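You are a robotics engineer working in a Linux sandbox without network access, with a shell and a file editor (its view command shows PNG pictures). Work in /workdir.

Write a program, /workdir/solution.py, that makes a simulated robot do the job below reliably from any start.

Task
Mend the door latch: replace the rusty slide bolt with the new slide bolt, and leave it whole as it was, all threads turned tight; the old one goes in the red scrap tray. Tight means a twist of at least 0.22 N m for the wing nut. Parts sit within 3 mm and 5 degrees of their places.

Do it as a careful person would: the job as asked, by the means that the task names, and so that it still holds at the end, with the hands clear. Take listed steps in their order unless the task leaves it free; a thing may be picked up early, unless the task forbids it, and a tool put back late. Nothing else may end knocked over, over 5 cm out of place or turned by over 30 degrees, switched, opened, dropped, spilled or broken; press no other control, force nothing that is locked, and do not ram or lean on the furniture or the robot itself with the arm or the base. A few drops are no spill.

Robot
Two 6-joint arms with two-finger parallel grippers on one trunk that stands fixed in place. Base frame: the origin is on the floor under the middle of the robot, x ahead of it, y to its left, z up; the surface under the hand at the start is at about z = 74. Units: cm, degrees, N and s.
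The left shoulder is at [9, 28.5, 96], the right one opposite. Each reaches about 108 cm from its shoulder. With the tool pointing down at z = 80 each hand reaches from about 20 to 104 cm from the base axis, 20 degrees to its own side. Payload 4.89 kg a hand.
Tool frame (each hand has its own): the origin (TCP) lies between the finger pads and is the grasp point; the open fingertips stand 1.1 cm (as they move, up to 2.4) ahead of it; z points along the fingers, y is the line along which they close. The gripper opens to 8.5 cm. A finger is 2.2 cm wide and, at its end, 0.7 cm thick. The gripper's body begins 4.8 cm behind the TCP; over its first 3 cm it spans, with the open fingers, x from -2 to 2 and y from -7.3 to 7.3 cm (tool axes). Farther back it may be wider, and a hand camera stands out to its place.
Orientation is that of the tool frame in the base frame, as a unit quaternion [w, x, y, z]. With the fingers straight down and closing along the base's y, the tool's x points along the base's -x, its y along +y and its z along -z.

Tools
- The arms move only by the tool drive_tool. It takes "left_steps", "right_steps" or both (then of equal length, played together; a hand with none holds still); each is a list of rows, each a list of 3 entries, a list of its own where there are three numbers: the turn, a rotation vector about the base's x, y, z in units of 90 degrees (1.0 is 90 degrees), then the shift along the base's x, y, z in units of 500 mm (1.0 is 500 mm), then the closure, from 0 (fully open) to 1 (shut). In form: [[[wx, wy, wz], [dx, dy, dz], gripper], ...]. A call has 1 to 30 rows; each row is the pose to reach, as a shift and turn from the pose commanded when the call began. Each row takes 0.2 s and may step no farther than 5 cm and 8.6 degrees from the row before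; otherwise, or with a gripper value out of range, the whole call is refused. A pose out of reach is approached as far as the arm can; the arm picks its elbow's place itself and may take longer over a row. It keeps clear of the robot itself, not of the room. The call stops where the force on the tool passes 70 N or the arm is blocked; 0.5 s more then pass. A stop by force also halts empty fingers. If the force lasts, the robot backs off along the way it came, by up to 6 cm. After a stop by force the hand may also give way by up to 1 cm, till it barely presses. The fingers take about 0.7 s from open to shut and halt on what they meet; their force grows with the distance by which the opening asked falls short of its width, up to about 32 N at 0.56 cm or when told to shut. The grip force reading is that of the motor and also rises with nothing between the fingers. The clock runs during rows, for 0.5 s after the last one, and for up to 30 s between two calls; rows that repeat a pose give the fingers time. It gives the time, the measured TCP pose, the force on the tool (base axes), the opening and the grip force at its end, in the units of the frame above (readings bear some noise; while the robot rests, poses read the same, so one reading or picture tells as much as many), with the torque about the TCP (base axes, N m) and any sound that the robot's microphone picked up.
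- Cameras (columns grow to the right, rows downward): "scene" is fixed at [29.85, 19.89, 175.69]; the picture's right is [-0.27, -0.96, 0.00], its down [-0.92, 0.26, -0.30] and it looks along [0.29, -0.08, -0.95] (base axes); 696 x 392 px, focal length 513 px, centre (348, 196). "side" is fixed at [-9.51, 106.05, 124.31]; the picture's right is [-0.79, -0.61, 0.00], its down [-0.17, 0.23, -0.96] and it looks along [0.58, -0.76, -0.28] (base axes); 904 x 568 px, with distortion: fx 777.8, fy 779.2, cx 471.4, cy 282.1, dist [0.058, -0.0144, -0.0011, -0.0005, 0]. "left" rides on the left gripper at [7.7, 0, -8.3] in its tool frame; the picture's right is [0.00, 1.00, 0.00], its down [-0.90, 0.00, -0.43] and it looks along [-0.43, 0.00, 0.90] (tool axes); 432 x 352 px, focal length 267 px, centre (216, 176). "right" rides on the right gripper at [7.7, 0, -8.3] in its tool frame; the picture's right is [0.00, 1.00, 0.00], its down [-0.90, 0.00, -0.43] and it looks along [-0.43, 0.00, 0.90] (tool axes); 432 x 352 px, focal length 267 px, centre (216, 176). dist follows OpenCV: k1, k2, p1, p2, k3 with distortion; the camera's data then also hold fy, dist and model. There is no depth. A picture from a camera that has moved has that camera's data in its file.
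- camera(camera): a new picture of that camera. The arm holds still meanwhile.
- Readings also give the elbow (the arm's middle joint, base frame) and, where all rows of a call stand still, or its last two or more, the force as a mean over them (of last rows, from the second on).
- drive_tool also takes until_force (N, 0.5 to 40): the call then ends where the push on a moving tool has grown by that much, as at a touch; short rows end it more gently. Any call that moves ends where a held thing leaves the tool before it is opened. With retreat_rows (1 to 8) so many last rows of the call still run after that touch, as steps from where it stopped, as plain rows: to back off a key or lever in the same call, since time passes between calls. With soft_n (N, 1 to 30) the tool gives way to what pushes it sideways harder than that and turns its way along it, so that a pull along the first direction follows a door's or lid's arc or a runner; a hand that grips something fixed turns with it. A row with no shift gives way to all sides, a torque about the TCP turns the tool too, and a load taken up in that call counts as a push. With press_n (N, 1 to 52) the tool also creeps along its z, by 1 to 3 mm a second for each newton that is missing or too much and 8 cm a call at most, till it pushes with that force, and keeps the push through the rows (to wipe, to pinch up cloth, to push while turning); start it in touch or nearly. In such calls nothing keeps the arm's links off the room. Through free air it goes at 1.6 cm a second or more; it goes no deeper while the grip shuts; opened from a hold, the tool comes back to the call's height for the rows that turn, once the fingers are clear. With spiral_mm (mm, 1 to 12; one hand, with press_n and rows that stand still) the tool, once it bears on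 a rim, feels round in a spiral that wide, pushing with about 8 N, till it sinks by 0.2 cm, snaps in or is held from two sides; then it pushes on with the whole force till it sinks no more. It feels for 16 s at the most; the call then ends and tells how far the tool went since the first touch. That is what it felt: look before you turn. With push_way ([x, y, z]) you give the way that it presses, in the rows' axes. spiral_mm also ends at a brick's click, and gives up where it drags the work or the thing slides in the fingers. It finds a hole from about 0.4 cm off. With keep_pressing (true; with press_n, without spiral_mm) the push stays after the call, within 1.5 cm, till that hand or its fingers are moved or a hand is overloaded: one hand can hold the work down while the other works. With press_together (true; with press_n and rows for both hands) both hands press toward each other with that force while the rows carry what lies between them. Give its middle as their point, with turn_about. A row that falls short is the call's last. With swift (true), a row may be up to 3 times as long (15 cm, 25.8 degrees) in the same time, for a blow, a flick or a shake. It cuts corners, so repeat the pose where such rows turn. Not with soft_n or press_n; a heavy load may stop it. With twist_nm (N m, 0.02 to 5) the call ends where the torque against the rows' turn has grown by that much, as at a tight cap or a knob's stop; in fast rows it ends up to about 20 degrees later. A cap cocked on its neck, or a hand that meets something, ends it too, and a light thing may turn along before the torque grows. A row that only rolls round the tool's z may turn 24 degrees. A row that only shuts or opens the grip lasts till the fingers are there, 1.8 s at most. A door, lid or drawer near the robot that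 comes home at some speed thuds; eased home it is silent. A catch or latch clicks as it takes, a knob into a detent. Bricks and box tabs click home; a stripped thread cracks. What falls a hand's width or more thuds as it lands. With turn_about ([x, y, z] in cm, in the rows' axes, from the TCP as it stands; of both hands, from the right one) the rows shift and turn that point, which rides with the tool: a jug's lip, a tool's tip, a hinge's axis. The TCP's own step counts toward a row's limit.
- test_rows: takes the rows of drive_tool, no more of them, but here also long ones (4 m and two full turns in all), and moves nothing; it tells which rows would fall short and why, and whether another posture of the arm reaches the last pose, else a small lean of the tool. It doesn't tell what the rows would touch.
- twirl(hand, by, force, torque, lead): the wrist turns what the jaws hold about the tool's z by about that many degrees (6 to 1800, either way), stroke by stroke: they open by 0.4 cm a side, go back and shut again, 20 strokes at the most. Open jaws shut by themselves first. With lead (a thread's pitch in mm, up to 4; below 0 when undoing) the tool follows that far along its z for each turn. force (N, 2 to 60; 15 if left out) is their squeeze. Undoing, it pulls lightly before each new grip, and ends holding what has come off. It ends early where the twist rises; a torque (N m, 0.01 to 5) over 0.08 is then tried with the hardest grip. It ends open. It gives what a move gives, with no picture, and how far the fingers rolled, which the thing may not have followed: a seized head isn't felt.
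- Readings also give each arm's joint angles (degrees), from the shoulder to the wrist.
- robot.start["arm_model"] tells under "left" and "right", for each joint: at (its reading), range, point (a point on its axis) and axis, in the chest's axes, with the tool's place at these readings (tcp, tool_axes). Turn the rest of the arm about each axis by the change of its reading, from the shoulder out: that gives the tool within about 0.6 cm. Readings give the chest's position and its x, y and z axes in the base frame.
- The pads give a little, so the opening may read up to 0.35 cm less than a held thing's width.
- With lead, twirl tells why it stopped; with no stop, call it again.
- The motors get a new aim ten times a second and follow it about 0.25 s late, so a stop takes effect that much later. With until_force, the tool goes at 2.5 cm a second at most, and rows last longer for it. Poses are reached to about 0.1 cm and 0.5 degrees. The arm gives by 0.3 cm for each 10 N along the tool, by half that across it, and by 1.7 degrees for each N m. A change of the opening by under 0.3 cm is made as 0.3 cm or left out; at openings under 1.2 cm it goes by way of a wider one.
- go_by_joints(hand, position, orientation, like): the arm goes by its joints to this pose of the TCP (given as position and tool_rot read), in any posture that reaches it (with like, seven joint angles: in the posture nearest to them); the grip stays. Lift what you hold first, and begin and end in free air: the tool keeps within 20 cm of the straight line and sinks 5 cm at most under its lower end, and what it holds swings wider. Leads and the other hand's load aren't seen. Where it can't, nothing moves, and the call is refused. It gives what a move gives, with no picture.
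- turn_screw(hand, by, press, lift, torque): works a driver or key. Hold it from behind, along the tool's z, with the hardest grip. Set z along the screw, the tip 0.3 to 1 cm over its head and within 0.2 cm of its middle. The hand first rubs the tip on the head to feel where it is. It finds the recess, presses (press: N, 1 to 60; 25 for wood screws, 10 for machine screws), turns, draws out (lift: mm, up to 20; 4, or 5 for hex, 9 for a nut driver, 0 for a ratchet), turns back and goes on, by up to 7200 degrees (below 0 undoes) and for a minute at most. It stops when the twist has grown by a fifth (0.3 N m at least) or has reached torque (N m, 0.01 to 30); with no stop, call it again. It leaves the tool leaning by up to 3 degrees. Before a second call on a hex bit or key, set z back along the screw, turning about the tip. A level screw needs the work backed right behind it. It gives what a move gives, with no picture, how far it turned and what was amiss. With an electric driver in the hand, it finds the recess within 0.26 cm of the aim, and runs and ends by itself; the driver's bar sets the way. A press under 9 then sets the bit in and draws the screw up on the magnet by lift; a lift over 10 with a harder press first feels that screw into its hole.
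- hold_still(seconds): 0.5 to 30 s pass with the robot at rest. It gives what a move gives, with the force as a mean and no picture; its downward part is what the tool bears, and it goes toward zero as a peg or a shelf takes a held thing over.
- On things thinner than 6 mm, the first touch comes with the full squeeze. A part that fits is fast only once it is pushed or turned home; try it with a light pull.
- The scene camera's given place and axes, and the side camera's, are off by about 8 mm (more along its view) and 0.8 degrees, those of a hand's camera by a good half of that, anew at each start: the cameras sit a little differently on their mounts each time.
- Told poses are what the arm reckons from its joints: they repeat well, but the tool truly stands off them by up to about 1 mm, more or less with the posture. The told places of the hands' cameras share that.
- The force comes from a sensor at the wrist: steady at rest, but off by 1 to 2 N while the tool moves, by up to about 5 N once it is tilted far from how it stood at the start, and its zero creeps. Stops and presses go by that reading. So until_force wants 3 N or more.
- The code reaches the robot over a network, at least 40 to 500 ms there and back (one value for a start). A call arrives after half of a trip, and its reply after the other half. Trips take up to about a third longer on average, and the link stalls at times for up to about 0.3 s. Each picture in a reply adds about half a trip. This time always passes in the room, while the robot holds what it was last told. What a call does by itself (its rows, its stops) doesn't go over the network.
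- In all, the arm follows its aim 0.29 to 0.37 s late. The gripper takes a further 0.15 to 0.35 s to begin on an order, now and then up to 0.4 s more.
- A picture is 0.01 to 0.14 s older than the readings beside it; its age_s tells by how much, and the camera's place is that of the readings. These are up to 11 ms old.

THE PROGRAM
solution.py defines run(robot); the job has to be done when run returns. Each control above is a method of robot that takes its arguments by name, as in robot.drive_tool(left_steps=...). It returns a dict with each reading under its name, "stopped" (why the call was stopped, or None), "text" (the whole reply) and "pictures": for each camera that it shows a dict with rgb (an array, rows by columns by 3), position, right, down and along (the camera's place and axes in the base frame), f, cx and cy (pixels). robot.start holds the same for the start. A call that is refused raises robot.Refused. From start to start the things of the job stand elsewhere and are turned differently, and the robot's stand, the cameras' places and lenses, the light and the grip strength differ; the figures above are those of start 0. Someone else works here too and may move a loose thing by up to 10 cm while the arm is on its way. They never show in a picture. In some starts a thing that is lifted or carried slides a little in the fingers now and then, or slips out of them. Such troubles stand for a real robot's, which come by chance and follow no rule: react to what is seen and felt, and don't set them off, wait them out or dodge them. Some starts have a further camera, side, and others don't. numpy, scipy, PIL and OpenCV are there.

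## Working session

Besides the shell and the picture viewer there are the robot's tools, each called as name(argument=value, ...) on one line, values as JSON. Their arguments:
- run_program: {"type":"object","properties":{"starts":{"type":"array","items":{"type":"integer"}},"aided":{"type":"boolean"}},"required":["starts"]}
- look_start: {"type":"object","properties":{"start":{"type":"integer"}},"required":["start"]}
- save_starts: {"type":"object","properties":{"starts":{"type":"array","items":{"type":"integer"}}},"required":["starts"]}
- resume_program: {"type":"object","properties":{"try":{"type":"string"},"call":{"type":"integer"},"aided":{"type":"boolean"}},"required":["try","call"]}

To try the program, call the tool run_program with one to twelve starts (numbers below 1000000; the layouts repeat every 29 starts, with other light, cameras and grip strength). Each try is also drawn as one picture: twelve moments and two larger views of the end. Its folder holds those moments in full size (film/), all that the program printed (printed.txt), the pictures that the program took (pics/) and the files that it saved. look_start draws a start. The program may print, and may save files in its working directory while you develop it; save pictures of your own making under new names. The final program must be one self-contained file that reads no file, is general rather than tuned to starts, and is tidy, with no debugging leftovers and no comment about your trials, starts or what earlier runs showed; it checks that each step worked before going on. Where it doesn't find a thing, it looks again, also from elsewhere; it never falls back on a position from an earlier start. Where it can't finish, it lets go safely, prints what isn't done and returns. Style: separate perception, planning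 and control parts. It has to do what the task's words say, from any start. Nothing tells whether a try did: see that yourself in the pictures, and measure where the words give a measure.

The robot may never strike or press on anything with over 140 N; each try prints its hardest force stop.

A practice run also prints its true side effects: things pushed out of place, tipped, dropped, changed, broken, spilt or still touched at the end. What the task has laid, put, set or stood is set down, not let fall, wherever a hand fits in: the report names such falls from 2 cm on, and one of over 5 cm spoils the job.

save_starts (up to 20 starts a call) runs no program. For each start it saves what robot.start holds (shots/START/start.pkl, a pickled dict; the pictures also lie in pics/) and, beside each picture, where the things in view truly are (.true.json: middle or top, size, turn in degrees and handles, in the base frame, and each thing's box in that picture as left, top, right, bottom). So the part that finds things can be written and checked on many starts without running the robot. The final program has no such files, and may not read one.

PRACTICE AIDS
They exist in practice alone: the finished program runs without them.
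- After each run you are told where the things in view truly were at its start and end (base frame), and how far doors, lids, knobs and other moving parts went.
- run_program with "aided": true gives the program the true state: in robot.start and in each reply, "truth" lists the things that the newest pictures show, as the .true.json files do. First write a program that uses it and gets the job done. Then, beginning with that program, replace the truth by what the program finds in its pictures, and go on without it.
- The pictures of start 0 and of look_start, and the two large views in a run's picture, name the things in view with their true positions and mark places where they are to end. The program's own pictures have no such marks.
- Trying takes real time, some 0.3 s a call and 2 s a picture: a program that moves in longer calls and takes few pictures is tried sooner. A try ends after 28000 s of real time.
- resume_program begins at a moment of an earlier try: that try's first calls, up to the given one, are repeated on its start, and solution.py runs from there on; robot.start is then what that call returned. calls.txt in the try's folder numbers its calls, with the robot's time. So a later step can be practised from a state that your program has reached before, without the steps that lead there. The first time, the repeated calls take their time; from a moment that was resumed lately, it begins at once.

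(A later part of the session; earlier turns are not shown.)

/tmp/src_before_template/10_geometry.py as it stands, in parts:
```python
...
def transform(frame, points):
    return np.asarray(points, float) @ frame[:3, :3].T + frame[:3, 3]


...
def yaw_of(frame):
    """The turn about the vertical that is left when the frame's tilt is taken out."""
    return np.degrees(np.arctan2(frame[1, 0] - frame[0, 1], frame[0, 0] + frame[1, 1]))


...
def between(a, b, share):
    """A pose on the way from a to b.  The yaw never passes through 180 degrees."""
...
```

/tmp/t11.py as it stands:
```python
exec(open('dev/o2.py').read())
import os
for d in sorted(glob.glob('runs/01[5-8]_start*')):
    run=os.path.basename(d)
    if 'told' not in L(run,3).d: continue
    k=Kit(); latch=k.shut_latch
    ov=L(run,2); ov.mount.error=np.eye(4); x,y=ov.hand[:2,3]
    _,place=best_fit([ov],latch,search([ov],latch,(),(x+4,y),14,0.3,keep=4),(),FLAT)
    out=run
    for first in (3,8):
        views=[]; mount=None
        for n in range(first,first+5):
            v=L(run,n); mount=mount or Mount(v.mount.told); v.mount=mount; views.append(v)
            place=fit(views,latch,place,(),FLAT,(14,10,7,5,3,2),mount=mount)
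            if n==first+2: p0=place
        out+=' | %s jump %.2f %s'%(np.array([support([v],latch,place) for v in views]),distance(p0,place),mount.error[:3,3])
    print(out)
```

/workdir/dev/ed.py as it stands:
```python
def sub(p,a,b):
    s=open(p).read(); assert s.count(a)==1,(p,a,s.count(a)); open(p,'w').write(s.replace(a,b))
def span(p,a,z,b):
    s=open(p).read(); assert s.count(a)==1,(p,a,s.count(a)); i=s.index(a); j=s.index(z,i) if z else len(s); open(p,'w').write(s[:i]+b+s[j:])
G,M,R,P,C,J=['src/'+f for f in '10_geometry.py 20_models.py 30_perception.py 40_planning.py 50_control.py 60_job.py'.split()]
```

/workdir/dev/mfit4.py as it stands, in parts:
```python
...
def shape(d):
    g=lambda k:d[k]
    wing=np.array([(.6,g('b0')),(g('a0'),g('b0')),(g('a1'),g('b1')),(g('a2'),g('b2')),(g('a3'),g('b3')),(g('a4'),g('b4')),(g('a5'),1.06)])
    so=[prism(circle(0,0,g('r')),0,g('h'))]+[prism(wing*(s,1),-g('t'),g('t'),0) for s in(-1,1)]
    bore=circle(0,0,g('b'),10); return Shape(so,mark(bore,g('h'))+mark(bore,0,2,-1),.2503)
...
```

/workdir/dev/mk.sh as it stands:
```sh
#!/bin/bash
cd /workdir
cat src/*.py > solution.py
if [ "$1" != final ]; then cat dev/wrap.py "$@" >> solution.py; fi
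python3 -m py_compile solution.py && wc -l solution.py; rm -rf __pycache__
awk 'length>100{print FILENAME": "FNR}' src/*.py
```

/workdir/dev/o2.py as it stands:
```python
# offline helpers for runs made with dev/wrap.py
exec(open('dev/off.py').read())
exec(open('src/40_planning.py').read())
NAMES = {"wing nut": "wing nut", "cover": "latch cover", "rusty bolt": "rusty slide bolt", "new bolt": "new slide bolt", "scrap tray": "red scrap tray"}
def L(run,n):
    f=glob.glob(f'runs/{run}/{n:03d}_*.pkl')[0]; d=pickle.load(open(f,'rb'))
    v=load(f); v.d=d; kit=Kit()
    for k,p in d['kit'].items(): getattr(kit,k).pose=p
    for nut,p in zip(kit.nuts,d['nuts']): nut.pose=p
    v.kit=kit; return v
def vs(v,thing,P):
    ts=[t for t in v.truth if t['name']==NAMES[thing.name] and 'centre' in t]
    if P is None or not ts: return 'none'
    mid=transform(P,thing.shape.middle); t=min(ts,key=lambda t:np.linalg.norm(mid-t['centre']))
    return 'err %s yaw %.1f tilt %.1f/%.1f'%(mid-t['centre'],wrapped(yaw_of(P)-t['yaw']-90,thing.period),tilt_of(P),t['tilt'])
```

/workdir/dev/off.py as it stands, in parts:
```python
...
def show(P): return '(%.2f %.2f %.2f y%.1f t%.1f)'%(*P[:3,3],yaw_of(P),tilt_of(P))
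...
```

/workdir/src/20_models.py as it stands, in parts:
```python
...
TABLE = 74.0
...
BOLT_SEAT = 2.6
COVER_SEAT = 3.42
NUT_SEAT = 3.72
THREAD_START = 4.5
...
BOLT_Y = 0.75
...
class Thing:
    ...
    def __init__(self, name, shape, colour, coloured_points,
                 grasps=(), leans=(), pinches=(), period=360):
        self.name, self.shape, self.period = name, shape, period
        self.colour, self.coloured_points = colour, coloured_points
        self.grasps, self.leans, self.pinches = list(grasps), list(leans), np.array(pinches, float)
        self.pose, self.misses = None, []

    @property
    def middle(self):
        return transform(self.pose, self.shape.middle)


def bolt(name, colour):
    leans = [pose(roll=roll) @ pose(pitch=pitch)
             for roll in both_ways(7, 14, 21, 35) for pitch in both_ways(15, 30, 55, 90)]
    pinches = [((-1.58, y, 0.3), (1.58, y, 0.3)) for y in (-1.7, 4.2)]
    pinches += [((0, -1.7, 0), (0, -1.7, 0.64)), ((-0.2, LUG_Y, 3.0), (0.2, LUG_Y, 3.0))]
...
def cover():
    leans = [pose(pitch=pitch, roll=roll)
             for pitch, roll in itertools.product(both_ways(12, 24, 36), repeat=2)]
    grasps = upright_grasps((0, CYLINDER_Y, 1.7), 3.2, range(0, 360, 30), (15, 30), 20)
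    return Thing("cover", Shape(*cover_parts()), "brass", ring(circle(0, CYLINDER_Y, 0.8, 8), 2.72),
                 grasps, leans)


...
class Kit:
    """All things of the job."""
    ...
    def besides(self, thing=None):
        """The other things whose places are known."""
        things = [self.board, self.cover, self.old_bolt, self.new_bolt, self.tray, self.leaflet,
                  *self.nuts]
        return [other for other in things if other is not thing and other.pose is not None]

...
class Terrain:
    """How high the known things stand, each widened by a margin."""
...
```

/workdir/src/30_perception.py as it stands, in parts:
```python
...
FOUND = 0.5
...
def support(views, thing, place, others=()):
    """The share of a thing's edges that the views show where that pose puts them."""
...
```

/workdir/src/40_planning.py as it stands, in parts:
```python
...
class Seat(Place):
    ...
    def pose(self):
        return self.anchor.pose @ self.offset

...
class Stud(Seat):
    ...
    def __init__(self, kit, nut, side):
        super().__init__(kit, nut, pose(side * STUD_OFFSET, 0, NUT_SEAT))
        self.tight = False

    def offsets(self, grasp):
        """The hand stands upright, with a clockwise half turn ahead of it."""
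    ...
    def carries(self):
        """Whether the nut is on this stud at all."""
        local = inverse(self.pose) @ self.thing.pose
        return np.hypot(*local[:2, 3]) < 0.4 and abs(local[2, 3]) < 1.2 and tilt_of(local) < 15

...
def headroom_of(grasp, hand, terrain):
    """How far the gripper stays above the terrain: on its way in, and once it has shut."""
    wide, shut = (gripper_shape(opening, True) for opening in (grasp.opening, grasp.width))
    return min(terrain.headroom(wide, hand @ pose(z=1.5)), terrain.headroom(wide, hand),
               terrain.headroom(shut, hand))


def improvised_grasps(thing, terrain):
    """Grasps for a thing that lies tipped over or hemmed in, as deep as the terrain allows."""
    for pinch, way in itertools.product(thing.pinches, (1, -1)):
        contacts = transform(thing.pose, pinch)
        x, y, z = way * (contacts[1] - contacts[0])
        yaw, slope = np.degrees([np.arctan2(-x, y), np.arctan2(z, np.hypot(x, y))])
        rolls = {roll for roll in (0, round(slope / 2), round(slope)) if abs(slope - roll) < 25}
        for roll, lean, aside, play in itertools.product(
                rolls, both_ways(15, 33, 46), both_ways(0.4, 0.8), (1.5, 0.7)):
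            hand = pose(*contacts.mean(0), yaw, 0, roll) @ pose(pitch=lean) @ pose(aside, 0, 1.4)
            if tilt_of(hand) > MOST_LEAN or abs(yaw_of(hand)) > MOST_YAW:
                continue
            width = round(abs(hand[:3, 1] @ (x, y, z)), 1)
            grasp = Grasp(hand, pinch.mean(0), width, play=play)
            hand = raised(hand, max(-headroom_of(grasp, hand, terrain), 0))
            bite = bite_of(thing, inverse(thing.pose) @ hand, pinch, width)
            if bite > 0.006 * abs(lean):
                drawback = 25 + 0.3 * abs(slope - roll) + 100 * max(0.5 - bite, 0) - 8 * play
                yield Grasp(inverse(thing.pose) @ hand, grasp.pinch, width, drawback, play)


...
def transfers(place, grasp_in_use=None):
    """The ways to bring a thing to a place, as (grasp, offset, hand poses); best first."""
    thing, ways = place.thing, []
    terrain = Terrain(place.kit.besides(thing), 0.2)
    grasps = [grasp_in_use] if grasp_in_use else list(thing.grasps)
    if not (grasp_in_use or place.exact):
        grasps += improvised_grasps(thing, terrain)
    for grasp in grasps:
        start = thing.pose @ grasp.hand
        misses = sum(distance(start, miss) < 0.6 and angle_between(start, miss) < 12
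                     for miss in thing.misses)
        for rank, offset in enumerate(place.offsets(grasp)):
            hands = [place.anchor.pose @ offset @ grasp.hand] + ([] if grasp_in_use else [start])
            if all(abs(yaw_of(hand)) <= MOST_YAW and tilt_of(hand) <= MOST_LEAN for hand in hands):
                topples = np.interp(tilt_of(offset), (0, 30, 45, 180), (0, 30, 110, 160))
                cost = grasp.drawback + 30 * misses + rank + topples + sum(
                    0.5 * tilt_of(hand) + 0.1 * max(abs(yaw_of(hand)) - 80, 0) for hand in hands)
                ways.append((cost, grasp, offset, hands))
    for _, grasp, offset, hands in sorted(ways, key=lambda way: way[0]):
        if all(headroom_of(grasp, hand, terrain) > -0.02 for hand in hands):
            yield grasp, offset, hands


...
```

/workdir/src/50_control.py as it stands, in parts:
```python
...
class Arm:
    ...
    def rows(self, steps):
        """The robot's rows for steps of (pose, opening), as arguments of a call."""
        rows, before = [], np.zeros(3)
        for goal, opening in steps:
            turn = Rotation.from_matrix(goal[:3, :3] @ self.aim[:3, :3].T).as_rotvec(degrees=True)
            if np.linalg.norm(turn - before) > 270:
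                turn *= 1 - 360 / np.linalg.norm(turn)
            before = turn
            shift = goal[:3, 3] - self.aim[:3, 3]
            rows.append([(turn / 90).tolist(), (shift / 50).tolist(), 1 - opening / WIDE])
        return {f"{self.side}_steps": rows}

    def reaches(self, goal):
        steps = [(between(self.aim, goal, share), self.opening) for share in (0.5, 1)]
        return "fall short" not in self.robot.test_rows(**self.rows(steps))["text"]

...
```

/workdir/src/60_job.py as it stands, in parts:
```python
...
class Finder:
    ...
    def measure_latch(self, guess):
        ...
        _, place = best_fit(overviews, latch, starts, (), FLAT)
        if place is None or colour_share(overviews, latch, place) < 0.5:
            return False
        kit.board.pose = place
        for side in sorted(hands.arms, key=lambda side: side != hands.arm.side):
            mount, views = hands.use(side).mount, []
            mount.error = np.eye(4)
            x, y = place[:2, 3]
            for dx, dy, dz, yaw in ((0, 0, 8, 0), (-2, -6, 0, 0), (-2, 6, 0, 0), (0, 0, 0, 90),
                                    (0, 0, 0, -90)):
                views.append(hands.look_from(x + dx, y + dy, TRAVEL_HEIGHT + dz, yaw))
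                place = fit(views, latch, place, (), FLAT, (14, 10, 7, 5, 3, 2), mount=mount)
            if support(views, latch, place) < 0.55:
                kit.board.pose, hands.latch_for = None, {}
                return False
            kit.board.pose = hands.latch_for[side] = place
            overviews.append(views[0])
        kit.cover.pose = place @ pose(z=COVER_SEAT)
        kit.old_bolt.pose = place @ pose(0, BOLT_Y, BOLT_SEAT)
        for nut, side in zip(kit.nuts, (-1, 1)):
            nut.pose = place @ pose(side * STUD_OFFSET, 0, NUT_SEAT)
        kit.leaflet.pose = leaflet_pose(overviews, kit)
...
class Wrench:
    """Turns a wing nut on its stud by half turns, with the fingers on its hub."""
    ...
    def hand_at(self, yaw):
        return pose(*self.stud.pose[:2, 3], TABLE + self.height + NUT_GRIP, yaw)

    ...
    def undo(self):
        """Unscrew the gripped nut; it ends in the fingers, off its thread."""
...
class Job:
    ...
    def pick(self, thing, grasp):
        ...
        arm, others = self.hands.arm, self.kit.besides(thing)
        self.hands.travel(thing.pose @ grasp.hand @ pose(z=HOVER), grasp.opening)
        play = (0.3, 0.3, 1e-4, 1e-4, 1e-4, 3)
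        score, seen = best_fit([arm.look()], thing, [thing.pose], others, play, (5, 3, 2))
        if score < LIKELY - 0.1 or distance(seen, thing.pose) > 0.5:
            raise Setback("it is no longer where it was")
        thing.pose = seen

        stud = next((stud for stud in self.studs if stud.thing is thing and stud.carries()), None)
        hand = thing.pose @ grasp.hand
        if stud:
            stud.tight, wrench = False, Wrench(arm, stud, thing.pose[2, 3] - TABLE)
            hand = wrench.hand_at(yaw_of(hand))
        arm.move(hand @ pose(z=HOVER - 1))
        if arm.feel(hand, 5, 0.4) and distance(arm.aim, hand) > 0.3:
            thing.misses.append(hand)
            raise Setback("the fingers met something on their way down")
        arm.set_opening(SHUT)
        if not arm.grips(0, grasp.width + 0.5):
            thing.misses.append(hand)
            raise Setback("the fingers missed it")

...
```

```bash
cd /workdir; cat > /tmp/t12.py <<'EOF'
exec(open('dev/o2.py').read())
rng=np.random.default_rng(0)
def scene():
    k=Kit(); B=pose(70+rng.uniform(-1,1),rng.uniform(-1,1),TABLE,rng.uniform(-8,8)); k.board.pose=B; k.cover.pose=B@pose(z=COVER_SEAT); k.old_bolt.pose=B@pose(0,BOLT_Y,BOLT_SEAT); k.tray.pose=B@pose(1,-27.5,0,90)
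    return k,B
from collections import defaultdict
R=defaultdict(list)
for i in range(60):
    k,B=scene()
    for margin in (0.2,0.0):
        for n,s in zip(k.nuts,(-1,1)): n.pose=B@pose(s*4.4,0,NUT_SEAT,rng.uniform(0,180))
        for j,n in enumerate(k.nuts):
            T=Terrain(k.besides(n),margin); g=n.grasps[0]
            R['nut any yaw',j,margin].append(headroom_of(g,n.pose@g.hand,T))
            P=B@pose((2*j-1)*4.4,0,NUT_SEAT,rng.normal(0,3))
            R['nut seat',j,margin].append(headroom_of(g,P@g.hand,T))
            P=B@pose((2*j-1)*4.4,0,THREAD_START,0)
            R['nut start',j,margin].append(headroom_of(g,P@g.hand,T))
        for n in k.nuts: n.pose=None
        T=Terrain(k.besides(k.cover),margin)
        R['cover',margin].append(headroom_of(k.cover.grasps[0],k.cover.pose@k.cover.grasps[0].hand,T))
        c=k.cover.pose; k.cover.pose=None
        T=Terrain(k.besides(k.old_bolt),margin); g=k.old_bolt.grasps[0]
        R['bolt',margin].append(headroom_of(g,k.old_bolt.pose@g.hand,T))
        R['bolt tray',margin].append(headroom_of(g,k.tray.pose@pose(z=.4,yaw=90)@g.hand,T))
        k.cover.pose=c
for key in sorted(R,key=str): v=np.array(R[key]); print(key,'min %.2f med %.2f fail %d'%(v.min(),np.median(v),(v<-0.02).sum()))
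EOF
python3 /tmp/t12.py
```

```text
('bolt tray', 0.0) min 1.74 med 1.74 fail 0
('bolt tray', 0.2) min 1.74 med 1.74 fail 0
('bolt', 0.0) min 1.01 med 1.01 fail 0
('bolt', 0.2) min 1.01 med 1.01 fail 0
('cover', 0.0) min 0.80 med 0.80 fail 0
('cover', 0.2) min 0.80 med 0.80 fail 0
('nut any yaw', 0, 0.0) min 0.36 med 0.36 fail 0
('nut any yaw', 0, 0.2) min 0.36 med 0.36 fail 0
('nut any yaw', 1, 0.0) min 0.36 med 0.36 fail 0
('nut any yaw', 1, 0.2) min 0.36 med 0.36 fail 0
('nut seat', 0, 0.0) min 0.36 med 0.36 fail 0
('nut seat', 0, 0.2) min 0.36 med 0.36 fail 0
('nut seat', 1, 0.0) min 0.36 med 0.36 fail 0
('nut seat', 1, 0.2) min 0.36 med 0.36 fail 0
('nut start', 0, 0.0) min 1.14 med 1.14 fail 0
('nut start', 0, 0.2) min 1.14 med 1.14 fail 0
('nut start', 1, 0.0) min 1.14 med 1.14 fail 0
('nut start', 1, 0.2) min 1.14 med 1.14 fail 0
```

```bash
cd /workdir; for s in 335 341; do echo == $s; grep -n "plan \|locate \|pick \|undo" runs/018_start$s/log.txt | head -12 | cut -c1-220; done
```

```text
== 335
42:[45 72] locate scrap tray (80.90 -28.25 74.00 y0.4 t0.0) err [ 0.4  -0.75  0.  ] yaw 0.4 truetilt 0.0 cpu 0.7
53:[53 86] locate new bolt (69.76 28.27 74.00 y-175.9 t0.0) err [0.06 0.07 0.  ] yaw 0.1 truetilt 0.0 cpu 0.5
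62:[60 94] locate wing nut (75.15 0.09 77.72 y-0.0 t0.0) err [ 0.05  0.09 -0.02] yaw -0.0 truetilt 0.0 cpu 0.5
63:[62 94] plan Spot wing nut -> ('left', '(0.00 0.00 2.90 y-0.0 t0.0)', np.float64(4.1), '(-22.00 -14.00 0.00 y0.0 t0.0)') cpu 0.7
67:[65 100]      l move<pick 2  (75.14 0.12 83.48 y-0.1 t0.4) w5.63 F [-0.3  0.   0.6] M [ 0.   -0.06  0.01]  
68:[66 102]      l feel<pick 8 {'until_force': 5} (75.19 0.10 80.45 y-0.1 t0.4) w5.63 F [-0.8  0.5  0.5] M [-0.07 -0.12  0.01]  
69:[67 104]      l set_opening<pick 3  (75.19 0.07 80.49 y-0.1 t0.3) w4.16 F [-0.3  0.6  0.2] M [-0.08 -0.08  0.01]  
70:[68 106]      l turn<undo 4  (75.17 0.14 80.49 y89.8 t0.3) w4.16 F [-3.7  0.9  2.7] M [ 0.02  0.   -0.02]  
71:[69 112]      l grip_again<undo 12  (75.17 0.14 80.49 y-90.0 t0.2) w4.16 F [-3.5  0.8  0.8] M [-0.02  0.    0.01]  
72:[69 112] undo raised Setback('the wing nut is not between the fingers')
73:[69 112] pick raised Setback('the wing nut is not between the fingers')
91:[86 134] locate wing nut (75.19 0.08 77.72 y90.5 t0.0) err [ 0.09  0.08 -0.02] yaw 0.5 truetilt 0.0 cpu 0.6
== 341
42:[45 77] locate scrap tray (65.40 -32.43 74.00 y0.2 t0.0) err [-0.1   0.07 -0.  ] yaw 0.2 truetilt 0.0 cpu 0.6
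54:[53 90] locate new bolt (73.39 23.48 75.19 y-94.1 t1.4) err [ 0.14 -1.02  1.19] yaw -0.1 truetilt 0.0 cpu 3.5
65:[61 107] locate wing nut (60.13 -5.06 77.72 y179.9 t0.0) err [ 0.03 -0.06 -0.02] yaw -0.1 truetilt 0.0 cpu 1.2
66:[63 107] plan Spot wing nut -> ('right', '(-0.00 2.00 3.00 y-90.0 t0.0)', np.float64(0.3), '(-22.00 -14.00 0.00 y0.0 t0.0)') cpu 0.7
70:[66 116]      r move<pick 2  (60.16 -5.07 83.46 y89.8 t0.2) w2.52 F [0.5 0.5 0.8] M [-0.07  0.06  0.02]  
71:[67 119]      r feel<pick 8 {'until_force': 5} (60.16 -5.12 80.46 y89.8 t0.2) w2.52 F [0.4 0.6 0.4] M [-0.07  0.07  0.03]  
72:[68 121]      r set_opening<pick 3  (60.18 -5.11 80.47 y89.4 t0.0) w1.68 F [1.  0.5 0.4] M [-0.06  0.05  0.02]  
73:[68 121] pick raised Setback('the fingers missed it')
86:[78 133] locate wing nut (60.15 -5.05 77.72 y-179.9 t0.0) err [ 0.05 -0.05 -0.02] yaw 0.1 truetilt 0.0 cpu 1.4
87:[80 133] plan Spot wing nut -> ('right', '(-0.00 -2.00 3.10 y-90.0 t0.0)', np.float64(0.3), '(-22.00 -14.00 0.00 y0.0 t0.0)') cpu 0.6
91:[83 143]      r move<pick 2  (60.17 -5.04 83.50 y90.0 t0.0) w2.43 F [0.3 0.7 0.4] M [-0.09  0.05  0.  ]  
92:[84 145]      r feel<pick 8 {'until_force': 5} (60.22 -5.04 80.43 y90.0 t0.1) w2.43 F [0.3 0.7 0.6] M [-0.09  0.05  0.02]  
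```

```bash
cd /workdir; sed -n 54,63p runs/018_start335/log.txt | cut -c1-200; sed -n 55,66p runs/018_start341/log.txt | cut -c1-200; cat > /tmp/t13.py <<'EOF'
exec(open('dev/o2.py').read())
for run,n in (('018_start335',int(sys.argv[1])),('018_start341',int(sys.argv[2]))):
    v=L(run,n); k=v.kit; nut=k.nuts[0]; print(show(nut.pose),show(k.board.pose),show(k.cover.pose),show(k.old_bolt.pose), k.leaflet.pose is not None and show(k.leaflet.pose))
    for o in k.besides(nut):
        T=Terrain([o],0.2)
        print(o.name,[round(headroom_of(g,nut.pose@g.hand,T),2) for g in nut.grasps])
EOF
ls runs/018_start335 | head -24 | tr '\n' ' '; ls runs/018_start341 | head -26 | tr '\n' ' '
```

```text
[56 90]      l move<travel 11  (74.36 -0.61 87.97 y-74.7 t0.2) w8.51 F [-0.6  0.3  0.3] M [-0.05 -0.08  0.01]  
[57 90]    pic 019_confirm_l.pkl
[59 94]      l move<travel 11  (74.38 -0.64 87.99 y0.0 t0.4) w8.51 F [-1.1  0.5 -0.7] M [-0.07 -0.16  0.01]  
[60 94]    pic 020_confirm_l.pkl
[60 94] fits   wing nut n1 0.19 (74.32 -0.69 78.20 y-5.7 t7.9) cpu 0.0
[60 94] fits   wing nut n8 0.70 (75.17 0.09 77.71 y0.0 t0.5) cpu 0.1
[60 94] recognise wing nut (75.15 0.09 77.72 y-0.0 t0.0) cpu 0.4
[60 94] fits   latch n1 0.75 (79.57 0.11 74.00 y-0.1 t0.0) cpu 0.0
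[60 94] locate wing nut (75.15 0.09 77.72 y-0.0 t0.0) err [ 0.05  0.09 -0.02] yaw -0.0 truetilt 0.0 cpu 0.5
[62 94] plan Spot wing nut -> ('left', '(0.00 0.00 2.90 y-0.0 t0.0)', np.float64(4.1), '(-22.00 -14.00 0.00 y0.0 t0.0)') cpu 0.7
[54 98]      l move<travel 13  (41.96 49.97 104.99 y-0.1 t0.3) w8.52 F [ 0.6 -1.  -0.3] M [0.15 0.09 0.  ]  
[57 103]      r move<travel 14  (59.36 -5.69 87.95 y75.0 t0.2) w8.52 F [-0.3  0.8  0.9] M [-0.12 -0.04  0.01]  
[58 103]    pic 019_confirm_r.pkl
[60 107]      r move<travel 11  (59.38 -5.72 87.96 y-0.1 t0.3) w8.52 F [ 0.   0.9 -0.3] M [-0.13 -0.01  0.  ]  
[61 107]    pic 020_confirm_r.pkl
[61 107] fits   wing nut n1 0.16 (59.52 -5.50 77.07 y-0.3 t10.4) cpu 0.0
[61 107] fits   wing nut n8 0.53 (60.17 -5.10 77.67 y179.6 t2.3) cpu 0.1
[61 107] fits   wing nut n16 0.50 (60.20 -4.95 77.58 y-178.5 t4.5) cpu 0.1
[61 107] recognise wing nut (60.13 -5.06 77.72 y179.9 t0.0) cpu 1.2
[61 107] fits   latch n1 0.59 (64.56 -5.04 74.00 y0.3 t0.0) cpu 0.0
[61 107] locate wing nut (60.13 -5.06 77.72 y179.9 t0.0) err [ 0.03 -0.06 -0.02] yaw -0.1 truetilt 0.0 cpu 1.2
[63 107] plan Spot wing nut -> ('right', '(-0.00 2.00 3.00 y-90.0 t0.0)', np.float64(0.3), '(-22.00 -14.00 0.00 y0.0 t0.0)') cpu 0.7
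001_hints_s.pkl 002_measure_latch_l.pkl 003_measure_latch_l.pkl 004_measure_latch_l.pkl 005_measure_latch_l.pkl 006_measure_latch_l.pkl 007_measure_latch_l.pkl 008_measure_latch_r.pkl 009_measure_latch_r.pkl 010_measure_latch_r.pkl 011_measure_latch_r.pkl 012_measure_latch_r.pkl 013_hints_s.pkl 014_confirm_r.pkl 015_confirm_r.pkl 016_hints_s.pkl 017_confirm_l.pkl 018_confirm_l.pkl 019_confirm_l.pkl 020_confirm_l.pkl 021_pick_l.pkl 022_confirm_l.pkl 023_confirm_l.pkl 024_confirm_l.pkl 001_hints_s.pkl 002_measure_latch_r.pkl 003_measure_latch_r.pkl 004_measure_latch_r.pkl 005_measure_latch_r.pkl 006_measure_latch_r.pkl 007_measure_latch_r.pkl 008_measure_latch_l.pkl 009_measure_latch_l.pkl 010_measure_latch_l.pkl 011_measure_latch_l.pkl 012_measure_latch_l.pkl 013_hints_s.pkl 014_confirm_r.pkl 015_confirm_r.pkl 016_hints_s.pkl 017_confirm_l.pkl 018_confirm_l.pkl 019_confirm_r.pkl 020_confirm_r.pkl 021_pick_r.pkl 022_confirm_r.pkl 023_confirm_r.pkl 024_pick_r.pkl 025_confirm_r.pkl 026_confirm_r.pkl 
```

```bash
cd /workdir; cat > /tmp/e1.py <<'EOF'
exec(open('dev/ed.py').read())
sub(C,"if np.linalg.norm(turn - before) > 270:","if np.linalg.norm(turn - before) > 180:")
sub(C,"for share in (0.5, 1)]","for share in (0.25, 0.5, 0.75, 1)]")
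sub(C,"        steps = [(between(self.aim, goal, share), self.opening) for share in (0.25, 0.5, 0.75, 1)]\n","        steps = [(between(self.aim, goal, k / 4), self.opening) for k in range(1, 5)]\n")
sub(J,"""            for dx, dy, dz, yaw in ((0, 0, 8, 0), (-2, -6, 0, 0), (-2, 6, 0, 0), (0, 0, 0, 90),
                                    (0, 0, 0, -90)):
""","""            for dx, dy, dz, yaw in ((0, 0, 12, 0), (0, 0, 12, -40), (0, 0, 0, -90), (-2, -6, 0, 0),
                                    (-2, 6, 0, 0), (0, 0, 0, 90)):
""")
sub(J,"""            if support(views, latch, place) < 0.55:
""","""            scores = [support([view], latch, place) for view in views]
            if np.mean(scores) < FOUND or min(scores) < 0.65 * max(scores):
""")
sub(P,"if bite > 0.006 * abs(lean):","if bite > (0.2 if lean else 0):")
sub(P,"""                drawback = 25 + 0.3 * abs(slope - roll) + 100 * max(0.5 - bite, 0) - 8 * play
""","""                skew = max(abs(slope - roll) - 9, 0)
                drawback = 25 + 4 * skew + 100 * max(0.5 - bite, 0) - 8 * play
""")
sub(P,"(0, 30, 45, 180), (0, 30, 110, 160)","(0, 43, 50, 180), (0, 20, 110, 160)")
EOF
python3 /tmp/e1.py; dev/mk.sh; python3 dev/cov.py 160; cat /tmp/t11.py >/dev/null; python3 /tmp/t11.py 2>&1 | cut -c1-200 | head -50
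```

```text
1792 solution.py
up 56 none 2 [((1.67, 0, 0), 24), ((4.1, 0, 0), 20), ((0.3, 0, 0), 10), (None, 2)]
    [((-10.3, -5.5), 16), ((-2.1, -2.0), -46)]
side 69 none 16 [((4.0, 1, 20), 33), (None, 16), ((4.0, 1, 40), 10), ((2.0, 0, 40), 5), ((4.1, 1, 20), 3), ((1.9, 0, 40), 1), ((4.1, 1, 40), 1)]
    [((-5.5, -7.5), -26), ((-10.6, -4.0), 99), ((-11.0, -11.9), 125), ((-10.2, -11.9), 157), ((2.6, -2.3), 57), ((-9.8, -11.9), 156), ((-10.9, -5.8), -101), ((-11.3, -8.6), 141), ((-11.2, -8.7), 84), ((-11.9, -10.4), -48), ((3.0, 3.0), -108), ((-11.0, -10.9), 76), ((-11.6, -12.5), -51), ((-11.5, -0.9), -86), ((-10.1, -10.2), -114), ((-5.4, -3.8), -19)]
down 35 none 8 [((4.1, 0, 20), 16), (None, 8), ((4.1, 0, 40), 6), ((4.1, 0, 60), 4), ((4.1, 1, 20), 1)]
    [((-11.9, -12.5), -62), ((-11.9, -7.0), -66), ((-5.4, -1.7), 52), ((-12.4, -7.5), -95), ((2.4, 3.8), -62), ((-10.5, -9.3), 139), ((-11.5, -12.9), -74), ((-13.2, -12.8), -80)]
016_start300 | [0.73 0.76 0.76 0.7  0.72] jump 0.53 [-0.05 -0.38 -0.65] | [0.74 0.77 0.78 0.7  0.42] jump 0.30 [-0.23 -0.14 -0.05]
016_start301 | [0.77 0.77 0.8  0.75 0.73] jump 0.57 [-0.53 -0.28  0.24] | [0.77 0.72 0.74 0.69 0.14] jump 0.49 [ 0.33 -0.19 -0.8 ]
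016_start302 | [0.8  0.79 0.82 0.75 0.39] jump 0.61 [-0.54  0.25 -0.34] | [0.73 0.77 0.79 0.72 0.74] jump 0.46 [-0.03  0.53 -0.25]
016_start303 | [0.8  0.78 0.78 0.75 0.76] jump 0.68 [ 0.22 -0.6  -0.22] | [0.68 0.74 0.74 0.67 0.69] jump 0.38 [ 0.24 -0.26 -0.12]
016_start304 | [0.65 0.68 0.73 0.64 0.06] jump 0.22 [ 0.16 -0.03  0.7 ] | [0.78 0.8  0.81 0.75 0.72] jump 0.15 [ 0.12 -0.22  1.11]
016_start305 | [0.69 0.72 0.75 0.66 0.14] jump 0.60 [-0.51 -0.2  -0.38] | [0.82 0.78 0.79 0.75 0.75] jump 0.67 [-0.24 -0.39 -0.98]
016_start306 | [0.75 0.8  0.79 0.73 0.75] jump 0.56 [ 0.38 -0.25 -0.64] | [0.72 0.73 0.73 0.65 0.68] jump 0.20 [ 0.13  0.02 -0.53]
016_start307 | [0.78 0.8  0.81 0.74 0.73] jump 0.09 [-0.07  0.01 -0.11] | [0.78 0.75 0.79 0.71 0.69] jump 0.80 [ 0.52 -0.56 -0.21]
016_start308 | [0.75 0.73 0.78 0.73 0.26] jump 0.30 [-0.05  0.46 -0.55] | [0.73 0.73 0.76 0.69 0.69] jump 0.25 [0.16 0.1  0.25]
016_start309 | [0.68 0.68 0.71 0.62 0.64] jump 0.26 [0.11 0.05 0.62] | [0.79 0.8  0.82 0.76 0.76] jump 0.49 [-0.2   0.45  0.05]
016_start310 | [0.71 0.72 0.74 0.65 0.5 ] jump 0.05 [ 0.05 -0.23  0.81] | [0.79 0.78 0.79 0.74 0.76] jump 0.79 [-0.79  0.06 -0.43]
016_start311 | [0.75 0.79 0.8  0.74 0.74] jump 0.26 [ 0.17 -0.05 -0.4 ] | [0.79 0.78 0.8  0.74 0.77] jump 0.57 [ 0.53  0.15 -0.72]
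017_start320 | [0.78 0.78 0.8  0.75 0.04] jump 0.17 [ 0.15 -0.16  0.42] | [0.74 0.73 0.74 0.71 0.7 ] jump 0.22 [-0.05 -0.28  0.31]
017_start321 | [0.73 0.76 0.78 0.7  0.72] jump 0.70 [-0.47  0.45  0.26] | [0.74 0.77 0.79 0.75 0.73] jump 0.29 [ 0.27 -0.03  0.1 ]
017_start322 | [0.77 0.77 0.78 0.72 0.74] jump 0.25 [-0.24  0.27 -0.79] | [0.73 0.73 0.77 0.65 0.66] jump 0.22 [ 0.13 -0.23  0.17]
017_start323 | [0.78 0.77 0.79 0.72 0.13] jump 0.42 [-0.41 -0.13  0.  ] | [0.75 0.76 0.78 0.72 0.73] jump 0.53 [ 0.31 -0.43 -0.06]
017_start324 | [0.72 0.75 0.76 0.69 0.17] jump 0.28 [-0.2   0.38 -0.8 ] | [0.78 0.78 0.77 0.73 0.74] jump 0.46 [ 0.1  -0.44  0.22]
017_start325 | [0.76 0.78 0.8  0.7  0.68] jump 0.79 [ 0.45 -0.45 -0.91] | [0.75 0.8  0.8  0.75 0.74] jump 0.28 [0.16 0.2  0.14]
017_start326 | [0.79 0.8  0.8  0.76 0.29] jump 0.45 [ 0.44 -0.08  1.01] | [0.75 0.78 0.79 0.74 0.74] jump 0.39 [ 0.04  0.48 -0.36]
017_start327 | [0.71 0.74 0.76 0.66 0.67] jump 0.55 [-0.15 -0.62  0.38] | [0.61 0.67 0.69 0.63 0.64] jump 0.43 [ 0.17  0.52 -0.48]
017_start328 | [0.76 0.76 0.81 0.74 0.26] jump 0.23 [ 0.04  0.01 -1.01] | [0.77 0.78 0.79 0.72 0.71] jump 0.29 [ 0.29 -0.03  0.14]
017_start329 | [0.8  0.8  0.8  0.76 0.76] jump 0.32 [-0.17  0.19  0.45] | [0.79 0.78 0.79 0.73 0.44] jump 0.27 [-0.09 -0.25  0.04]
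017_start330 | [0.78 0.77 0.79 0.7  0.17] jump 0.25 [ 0.25 -0.2   1.28] | [0.69 0.67 0.7  0.61 0.63] jump 0.15 [ 0.08  0.12 -0.01]
017_start331 | [0.81 0.82 0.82 0.76 0.51] jump 0.20 [-0.1  -0.08 -0.29] | [0.8  0.78 0.81 0.72 0.17] jump 0.16 [-0.09 -0.06 -0.26]
018_start332 | [0.75 0.76 0.78 0.7  0.74] jump 0.44 [ 0.37  0.16 -0.03] | [0.78 0.8  0.81 0.75 0.39] jump 0.10 [-0.03  0.12 -0.01]
018_start333 | [0.74 0.75 0.78 0.7  0.72] jump 0.09 [ 0.09  0.19 -0.85] | [0.73 0.74 0.76 0.68 0.69] jump 0.37 [ 0.18 -0.27 -0.13]
018_start334 | [0.78 0.77 0.8  0.75 0.75] jump 0.66 [-0.19 -0.55 -0.27] | [0.66 0.68 0.7  0.64 0.4 ] jump 0.20 [-0.1  -0.14 -0.03]
018_start335 | [0.79 0.8  0.83 0.76 0.77] jump 0.42 [-0.16  0.43 -0.17] | [0.77 0.82 0.8  0.37 0.48] jump 0.03 [ 0.01 -0.11  0.27]
018_start336 | [0.79 0.79 0.82 0.76 0.75] jump 0.26 [-0.18 -0.    0.67] | [0.77 0.75 0.77 0.72 0.7 ] jump 0.70 [ 0.58 -0.24 -0.54]
018_start337 | [0.68 0.69 0.74 0.68 0.67] jump 0.40 [-0.39  0.02  0.52] | [0.79 0.79 0.82 0.79 0.14] jump 0.51 [-0.46  0.17  0.16]
018_start338 | [0.73 0.75 0.81 0.69 0.7 ] jump 0.31 [ 0.26 -0.13 -0.23] | [0.75 0.78 0.8  0.73 0.73] jump 0.58 [0.53 0.07 0.57]
018_start339 | [0.71 0.74 0.75 0.69 0.42] jump 0.32 [-0.19  0.22  0.02] | [0.75 0.77 0.79 0.7  0.72] jump 0.60 [-0.51  0.4  -0.47]
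018_start340 | [0.7  0.72 0.76 0.67 0.37] jump 0.48 [-0.43 -0.2   0.03] | [0.76 0.79 0.8  0.75 0.74] jump 0.04 [-0.01  0.19 -0.7 ]
018_start341 | [0.62 0.64 0.66 0.56 0.57] jump 0.38 [-0.13 -0.25 -0.36] | [0.69 0.75 0.74 0.3  0.42] jump 0.44 [-0.46 -0.05  0.48]
018_start342 | [0.74 0.76 0.77 0.68 0.7 ] jump 0.33 [-0.32 -0.1  -0.18] | [0.76 0.78 0.8  0.74 0.75] jump 0.09 [ 0.09  0.08 -0.14]
018_start343 | [0.72 0.71 0.72 0.69 0.34] jump 0.66 [-0.48  0.44 -0.05] | [0.75 0.8  0.81 0.74 0.73] jump 0.57 [0.39 0.09 1.18]
```

```bash
cd /workdir; cat > /tmp/e2.py <<'EOF'
exec(open('dev/ed.py').read())
sub(M,"""        self.pose, self.misses = None, []
""","""        self.pose, self.misses, self.stud = None, [], None
""")
sub(M,"""        return transform(self.pose, self.shape.middle)

""","""        return transform(self.pose, self.shape.middle)

    @property
    def on_stud(self):
        return self.stud is not None and self.stud.carries()

""")
sub(P,"""        self.tight = False

""","""        nut.stud, self.tight = self, False

""")
sub(P,"if not (grasp_in_use or place.exact):","if not (grasp_in_use or place.exact or thing.on_stud):")
sub(J,"""        stud = next((stud for stud in self.studs if stud.thing is thing and stud.carries()), None)
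        hand = thing.pose @ grasp.hand
        if stud:
            stud.tight, wrench = False, Wrench(arm, stud, thing.pose[2, 3] - TABLE)
            hand = wrench.hand_at(yaw_of(hand))
""","""        hand, wrench = thing.pose @ grasp.hand, None
        if thing.on_stud:
            thing.stud.tight, wrench = False, Wrench(arm, thing.stud, thing.pose[2, 3] - TABLE)
            hand = wrench.hand_at(yaw_of(hand))
""")
sub(J,"""        if stud:
            wrench.undo()""","""        if wrench:
            wrench.undo()""")
EOF
python3 /tmp/e2.py; dev/mk.sh
```

```text
1795 solution.py
```

run_program(starts=[335,341,344,345,346,347,348,349,350,351,352,353], aided=true)

```text
start 335: the program ran to its end; ended at 1148 s after 571 calls; force stops 0; side effects: none; picture: runs/019_start335/film.png
truly, at the start (base frame, cm): new slide bolt middle [69.7, 28.2, 76.0], turned 94.0 degrees; latch cover middle [79.5, 0.0, 78.7], turned -90.0 degrees; wing nut middle [75.1, 0.0, 78.8], turned -90.0 degrees; wing nut middle [83.9, 0.0, 78.8], turned -90.0 degrees; rusty slide bolt middle [79.5, 0.8, 78.6], turned -90.0 degrees; red scrap tray top [80.5, -27.5, 74.4], turned -90.0 degrees; red scrap tray middle [80.5, -27.5, 75.5], turned -90.0 degrees
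truly, at the end (base frame, cm): new slide bolt middle [79.5, 0.8, 78.6], turned -90.0 degrees; latch cover middle [79.5, 0.0, 78.7], turned -90.0 degrees; wing nut middle [75.1, 0.0, 78.8], turned 61.0 degrees; wing nut middle [83.9, 0.0, 78.8], turned 54.0 degrees; rusty slide bolt middle [80.8, -27.3, 76.4], turned 0.0 degrees; red scrap tray top [80.5, -27.5, 74.4], turned -90.0 degrees
wing nut: it slipped in the fingers
The latch is mended.
calls 571 clock 1147.6 pics 105

start 341: the program ran to its end; ended at 935 s after 429 calls; force stops 0; side effects: none; picture: runs/019_start341/film.png
truly, at the start (base frame, cm): new slide bolt middle [73.2, 24.5, 76.0], turned 176.0 degrees; latch cover middle [64.5, -5.0, 78.7], turned -90.0 degrees; wing nut middle [60.1, -5.0, 78.8], turned -90.0 degrees; wing nut middle [68.9, -5.0, 78.8], turned -90.0 degrees; rusty slide bolt middle [64.5, -4.2, 78.6], turned -90.0 degrees; red scrap tray top [65.5, -32.5, 74.4], turned -90.0 degrees; red scrap tray middle [65.5, -32.5, 75.5], turned -90.0 degrees; leaflet middle [90.6, -7.2, 87.3], turned -89.0 degrees
truly, at the end (base frame, cm): new slide bolt middle [73.2, 24.5, 76.0], turned 176.0 degrees; latch cover middle [45.5, -5.0, 75.3], turned -90.0 degrees; wing nut middle [42.5, -18.9, 75.1], turned 95.0 degrees; wing nut middle [49.5, -19.0, 75.1], turned 95.0 degrees; rusty slide bolt middle [65.4, -32.4, 76.4], turned -180.0 degrees; red scrap tray top [65.5, -32.5, 74.4], turned -90.0 degrees; red scrap tray middle [65.5, -32.5, 75.5], turned -90.0 degrees
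Stopped: the rusty bolt was not found.  Not done: putting the rusty bolt in the tray; fitting the new bolt and the cover; tightening the wing nuts; checking the latch.
calls 429 clock 934.9 pics 108

start 344: the program ran to its end; ended at 964 s after 530 calls; force stops 0; side effects: none; picture: runs/019_start344/film.png
truly, at the start (base frame, cm): new slide bolt middle [69.6, 39.6, 76.0], turned 30.0 degrees; latch cover middle [74.5, 0.0, 78.7], turned -90.0 degrees; wing nut middle [70.1, 0.0, 78.8], turned -90.0 degrees; wing nut middle [78.9, 0.0, 78.8], turned -90.0 degrees; rusty slide bolt middle [74.5, 0.8, 78.6], turned -90.0 degrees; red scrap tray top [75.5, -27.5, 74.4], turned -90.0 degrees; red scrap tray middle [75.5, -27.5, 75.5], turned -90.0 degrees
truly, at the end (base frame, cm): new slide bolt middle [74.5, 0.7, 78.6], turned -90.0 degrees; latch cover middle [74.4, 0.0, 78.7], turned -90.0 degrees; wing nut middle [70.1, 0.0, 78.8], turned 56.0 degrees; wing nut middle [78.9, 0.0, 78.8], turned -127.0 degrees; rusty slide bolt middle [75.8, -27.4, 76.4], turned 0.0 degrees; red scrap tray top [75.5, -27.5, 74.4], turned -90.0 degrees
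new bolt: it slipped in the fingers
The latch is mended.
calls 530 clock 963.6 pics 98

start 345: the program ran to its end; ended at 945 s after 499 calls; force stops 0; side effects: none; picture: runs/019_start345/film.png
truly, at the start (base frame, cm): new slide bolt middle [62.9, 37.9, 76.0], turned -137.0 degrees; latch cover middle [69.5, 10.0, 78.7], turned -90.0 degrees; wing nut middle [65.1, 10.0, 78.8], turned -90.0 degrees; wing nut middle [73.9, 10.0, 78.8], turned -90.0 degrees; rusty slide bolt middle [69.5, 10.8, 78.6], turned -90.0 degrees; red scrap tray top [70.5, -17.5, 74.4], turned -90.0 degrees; red scrap tray middle [70.5, -17.5, 75.5], turned -90.0 degrees
truly, at the end (base frame, cm): new slide bolt middle [69.5, 10.7, 78.6], turned -90.0 degrees; latch cover middle [69.5, 10.1, 78.7], turned -90.0 degrees; wing nut middle [65.1, 10.0, 78.8], turned 53.0 degrees; wing nut middle [73.9, 10.0, 78.8], turned 53.0 degrees; rusty slide bolt middle [70.8, -17.4, 76.4], turned 0.0 degrees; red scrap tray top [70.5, -17.5, 74.4], turned -90.0 degrees
The latch is mended.
calls 499 clock 945.2 pics 90

start 346: the program ran to its end; ended at 1067 s after 495 calls; force stops 0; side effects: none; picture: runs/019_start346/film.png
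truly, at the start (base frame, cm): new slide bolt middle [54.6, 16.6, 76.0], turned -159.0 degrees; latch cover middle [69.5, -5.0, 78.7], turned -90.0 degrees; wing nut middle [65.1, -5.0, 78.8], turned -90.0 degrees; wing nut middle [73.9, -5.0, 78.8], turned -90.0 degrees; rusty slide bolt middle [69.5, -4.2, 78.6], turned -90.0 degrees; red scrap tray top [70.5, -32.5, 74.4], turned -90.0 degrees; red scrap tray middle [70.5, -32.5, 75.5], turned -90.0 degrees
truly, at the end (base frame, cm): new slide bolt middle [69.5, -4.3, 78.6], turned -90.0 degrees; latch cover middle [69.5, -5.0, 78.7], turned -90.0 degrees; wing nut middle [65.1, -5.0, 78.8], turned 55.0 degrees; wing nut middle [73.9, -5.0, 78.8], turned 53.0 degrees; rusty slide bolt middle [70.8, -32.4, 76.4], turned 0.0 degrees; red scrap tray top [70.5, -32.5, 74.4], turned -90.0 degrees
The latch is mended.
calls 495 clock 1067.2 pics 90

start 347: the program ran to its end; ended at 997 s after 496 calls; force stops 0; side effects: none; picture: runs/019_start347/film.png
truly, at the start (base frame, cm): new slide bolt middle [48.5, 12.9, 76.0], turned -138.0 degrees; latch cover middle [64.5, -5.0, 78.7], turned -90.0 degrees; wing nut middle [60.1, -5.0, 78.8], turned -90.0 degrees; wing nut middle [68.9, -5.0, 78.8], turned -90.0 degrees; rusty slide bolt middle [64.5, -4.2, 78.6], turned -90.0 degrees; red scrap tray top [65.5, -32.5, 74.4], turned -90.0 degrees; red scrap tray middle [65.5, -32.5, 75.5], turned -90.0 degrees; leaflet middle [91.5, 2.2, 87.3], turned -93.0 degrees
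truly, at the end (base frame, cm): new slide bolt middle [64.6, -4.3, 78.6], turned -90.0 degrees; latch cover middle [64.5, -5.0, 78.7], turned -90.0 degrees; wing nut middle [60.1, -5.0, 78.8], turned 56.0 degrees; wing nut middle [68.9, -5.0, 78.8], turned 53.0 degrees; rusty slide bolt middle [65.4, -32.4, 76.4], turned 0.0 degrees; red scrap tray top [65.5, -32.5, 74.4], turned -90.0 degrees; red scrap tray middle [65.5, -32.5, 75.5], turned -90.0 degrees
The latch is mended.
calls 496 clock 997.0 pics 90

start 348: the program ran to its end; ended at 951 s after 514 calls; force stops 0; side effects: none; picture: runs/019_start348/film.png
truly, at the start (base frame, cm): new slide bolt middle [57.8, 30.5, 76.0], turned -159.0 degrees; latch cover middle [69.5, 10.0, 78.7], turned -90.0 degrees; wing nut middle [65.1, 10.0, 78.8], turned -90.0 degrees; wing nut middle [73.9, 10.0, 78.8], turned -90.0 degrees; rusty slide bolt middle [69.5, 10.8, 78.6], turned -90.0 degrees; red scrap tray top [70.5, -17.5, 74.4], turned -90.0 degrees; red scrap tray middle [70.5, -17.5, 75.5], turned -90.0 degrees; leaflet middle [92.7, 14.8, 87.3], turned -93.0 degrees
truly, at the end (base frame, cm): new slide bolt middle [69.6, 10.7, 78.6], turned -90.0 degrees; latch cover middle [69.5, 10.0, 78.7], turned -90.0 degrees; wing nut middle [65.1, 10.0, 78.8], turned -122.0 degrees; wing nut middle [73.9, 10.0, 78.8], turned 53.0 degrees; rusty slide bolt middle [70.3, -17.3, 76.4], turned -180.0 degrees; red scrap tray top [70.5, -17.5, 74.4], turned -90.0 degrees
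The latch is mended.
calls 514 clock 951.2 pics 92

start 349: the program ran to its end; ended at 1018 s after 551 calls; force stops 0; side effects: none; picture: runs/019_start349/film.png
truly, at the start (base frame, cm): new slide bolt middle [73.1, 25.3, 76.0], turned -78.0 degrees; latch cover middle [74.5, -5.0, 78.7], turned -90.0 degrees; wing nut middle [70.1, -5.0, 78.8], turned -90.0 degrees; wing nut middle [78.9, -5.0, 78.8], turned -90.0 degrees; rusty slide bolt middle [74.5, -4.2, 78.6], turned -90.0 degrees; red scrap tray top [75.5, -32.5, 74.4], turned -90.0 degrees; red scrap tray middle [75.5, -32.5, 75.5], turned -90.0 degrees
truly, at the end (base frame, cm): new slide bolt middle [74.4, -4.2, 78.6], turned -90.0 degrees; latch cover middle [74.5, -5.0, 78.7], turned -90.0 degrees; wing nut middle [70.1, -5.0, 78.8], turned -127.0 degrees; wing nut middle [78.9, -5.0, 78.8], turned 51.0 degrees; rusty slide bolt middle [75.8, -32.4, 76.4], turned 0.0 degrees; red scrap tray top [75.5, -32.5, 74.4], turned -90.0 degrees
wing nut: it is no longer where it was
The latch is mended.
calls 551 clock 1018.4 pics 102

start 350: the program ran to its end; ended at 1083 s after 504 calls; force stops 0; side effects: none; picture: runs/019_start350/film.png
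truly, at the start (base frame, cm): new slide bolt middle [43.0, 23.5, 76.0], turned 92.0 degrees; latch cover middle [69.5, 10.0, 78.7], turned -90.0 degrees; wing nut middle [65.1, 10.0, 78.8], turned -90.0 degrees; wing nut middle [73.9, 10.0, 78.8], turned -90.0 degrees; rusty slide bolt middle [69.5, 10.8, 78.6], turned -90.0 degrees; red scrap tray top [70.5, -17.5, 74.4], turned -90.0 degrees; red scrap tray middle [70.5, -17.5, 75.5], turned -90.0 degrees; leaflet middle [91.5, 14.9, 87.3], turned -86.0 degrees
truly, at the end (base frame, cm): new slide bolt middle [69.5, 10.7, 78.6], turned -90.0 degrees; latch cover middle [69.6, 10.0, 78.7], turned -91.0 degrees; wing nut middle [65.1, 10.0, 78.8], turned 52.0 degrees; wing nut middle [73.9, 10.0, 78.8], turned 49.0 degrees; rusty slide bolt middle [70.5, -17.3, 76.4], turned 0.0 degrees; red scrap tray top [70.5, -17.5, 74.4], turned -90.0 degrees
The latch is mended.
calls 504 clock 1082.8 pics 90

start 351: the program ran to its end; ended at 1102 s after 502 calls; force stops 0; side effects: none; picture: runs/019_start351/film.png
truly, at the start (base frame, cm): new slide bolt middle [63.7, 34.1, 76.0], turned -178.0 degrees; latch cover middle [74.5, -5.0, 78.7], turned -90.0 degrees; wing nut middle [70.1, -5.0, 78.8], turned -90.0 degrees; wing nut middle [78.9, -5.0, 78.8], turned -90.0 degrees; rusty slide bolt middle [74.5, -4.2, 78.6], turned -90.0 degrees; red scrap tray top [75.5, -32.5, 74.4], turned -90.0 degrees; red scrap tray middle [75.5, -32.5, 75.5], turned -90.0 degrees
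truly, at the end (base frame, cm): new slide bolt middle [74.5, -4.2, 78.6], turned -90.0 degrees; latch cover middle [74.5, -5.0, 78.7], turned -90.0 degrees; wing nut middle [70.1, -5.0, 78.8], turned 57.0 degrees; wing nut middle [78.9, -5.0, 78.8], turned 55.0 degrees; rusty slide bolt middle [75.7, -32.4, 76.4], turned 0.0 degrees; red scrap tray top [75.5, -32.5, 74.4], turned -90.0 degrees
The latch is mended.
calls 502 clock 1102.0 pics 92

start 352: the program ran to its end; ended at 1022 s after 530 calls; force stops 0; side effects: none; picture: runs/019_start352/film.png
truly, at the start (base frame, cm): new slide bolt middle [48.4, 9.7, 76.0], turned 111.0 degrees; latch cover middle [69.5, -5.0, 78.7], turned -90.0 degrees; wing nut middle [65.1, -5.0, 78.8], turned -90.0 degrees; wing nut middle [73.9, -5.0, 78.8], turned -90.0 degrees; rusty slide bolt middle [69.5, -4.2, 78.6], turned -90.0 degrees; red scrap tray top [70.5, -32.5, 74.4], turned -90.0 degrees; red scrap tray middle [70.5, -32.5, 75.5], turned -90.0 degrees
truly, at the end (base frame, cm): new slide bolt middle [69.5, -4.3, 78.6], turned -90.0 degrees; latch cover middle [69.5, -5.0, 78.7], turned -90.0 degrees; wing nut middle [65.1, -5.0, 78.8], turned -129.0 degrees; wing nut middle [73.9, -5.0, 78.8], turned -128.0 degrees; rusty slide bolt middle [70.7, -32.6, 76.4], turned 0.0 degrees; red scrap tray top [70.5, -32.5, 74.4], turned -90.0 degrees
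wing nut: it is no longer where it was
The latch is mended.
calls 530 clock 1022.3 pics 95

start 353: the program ran to its end; ended at 1108 s after 519 calls; force stops 0; side effects: none; picture: runs/019_start353/film.png
truly, at the start (base frame, cm): new slide bolt middle [57.1, -6.9, 76.0], turned -45.0 degrees; latch cover middle [74.5, -10.0, 78.7], turned -90.0 degrees; wing nut middle [70.1, -10.0, 78.8], turned -90.0 degrees; wing nut middle [78.9, -10.0, 78.8], turned -90.0 degrees; rusty slide bolt middle [74.5, -9.2, 78.6], turned -90.0 degrees; red scrap tray top [75.5, -37.5, 74.4], turned -90.0 degrees; red scrap tray middle [75.5, -37.5, 75.5], turned -90.0 degrees
truly, at the end (base frame, cm): new slide bolt middle [74.6, -9.3, 78.6], turned -90.0 degrees; latch cover middle [74.5, -9.9, 78.7], turned -90.0 degrees; wing nut middle [70.1, -10.0, 78.8], turned 53.0 degrees; wing nut middle [78.9, -10.0, 78.8], turned -129.0 degrees; rusty slide bolt middle [75.4, -37.3, 76.4], turned 0.0 degrees; red scrap tray top [75.5, -37.5, 74.4], turned -90.0 degrees
wing nut: it is no longer where it was
The latch is mended.
calls 519 clock 1107.5 pics 95
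```

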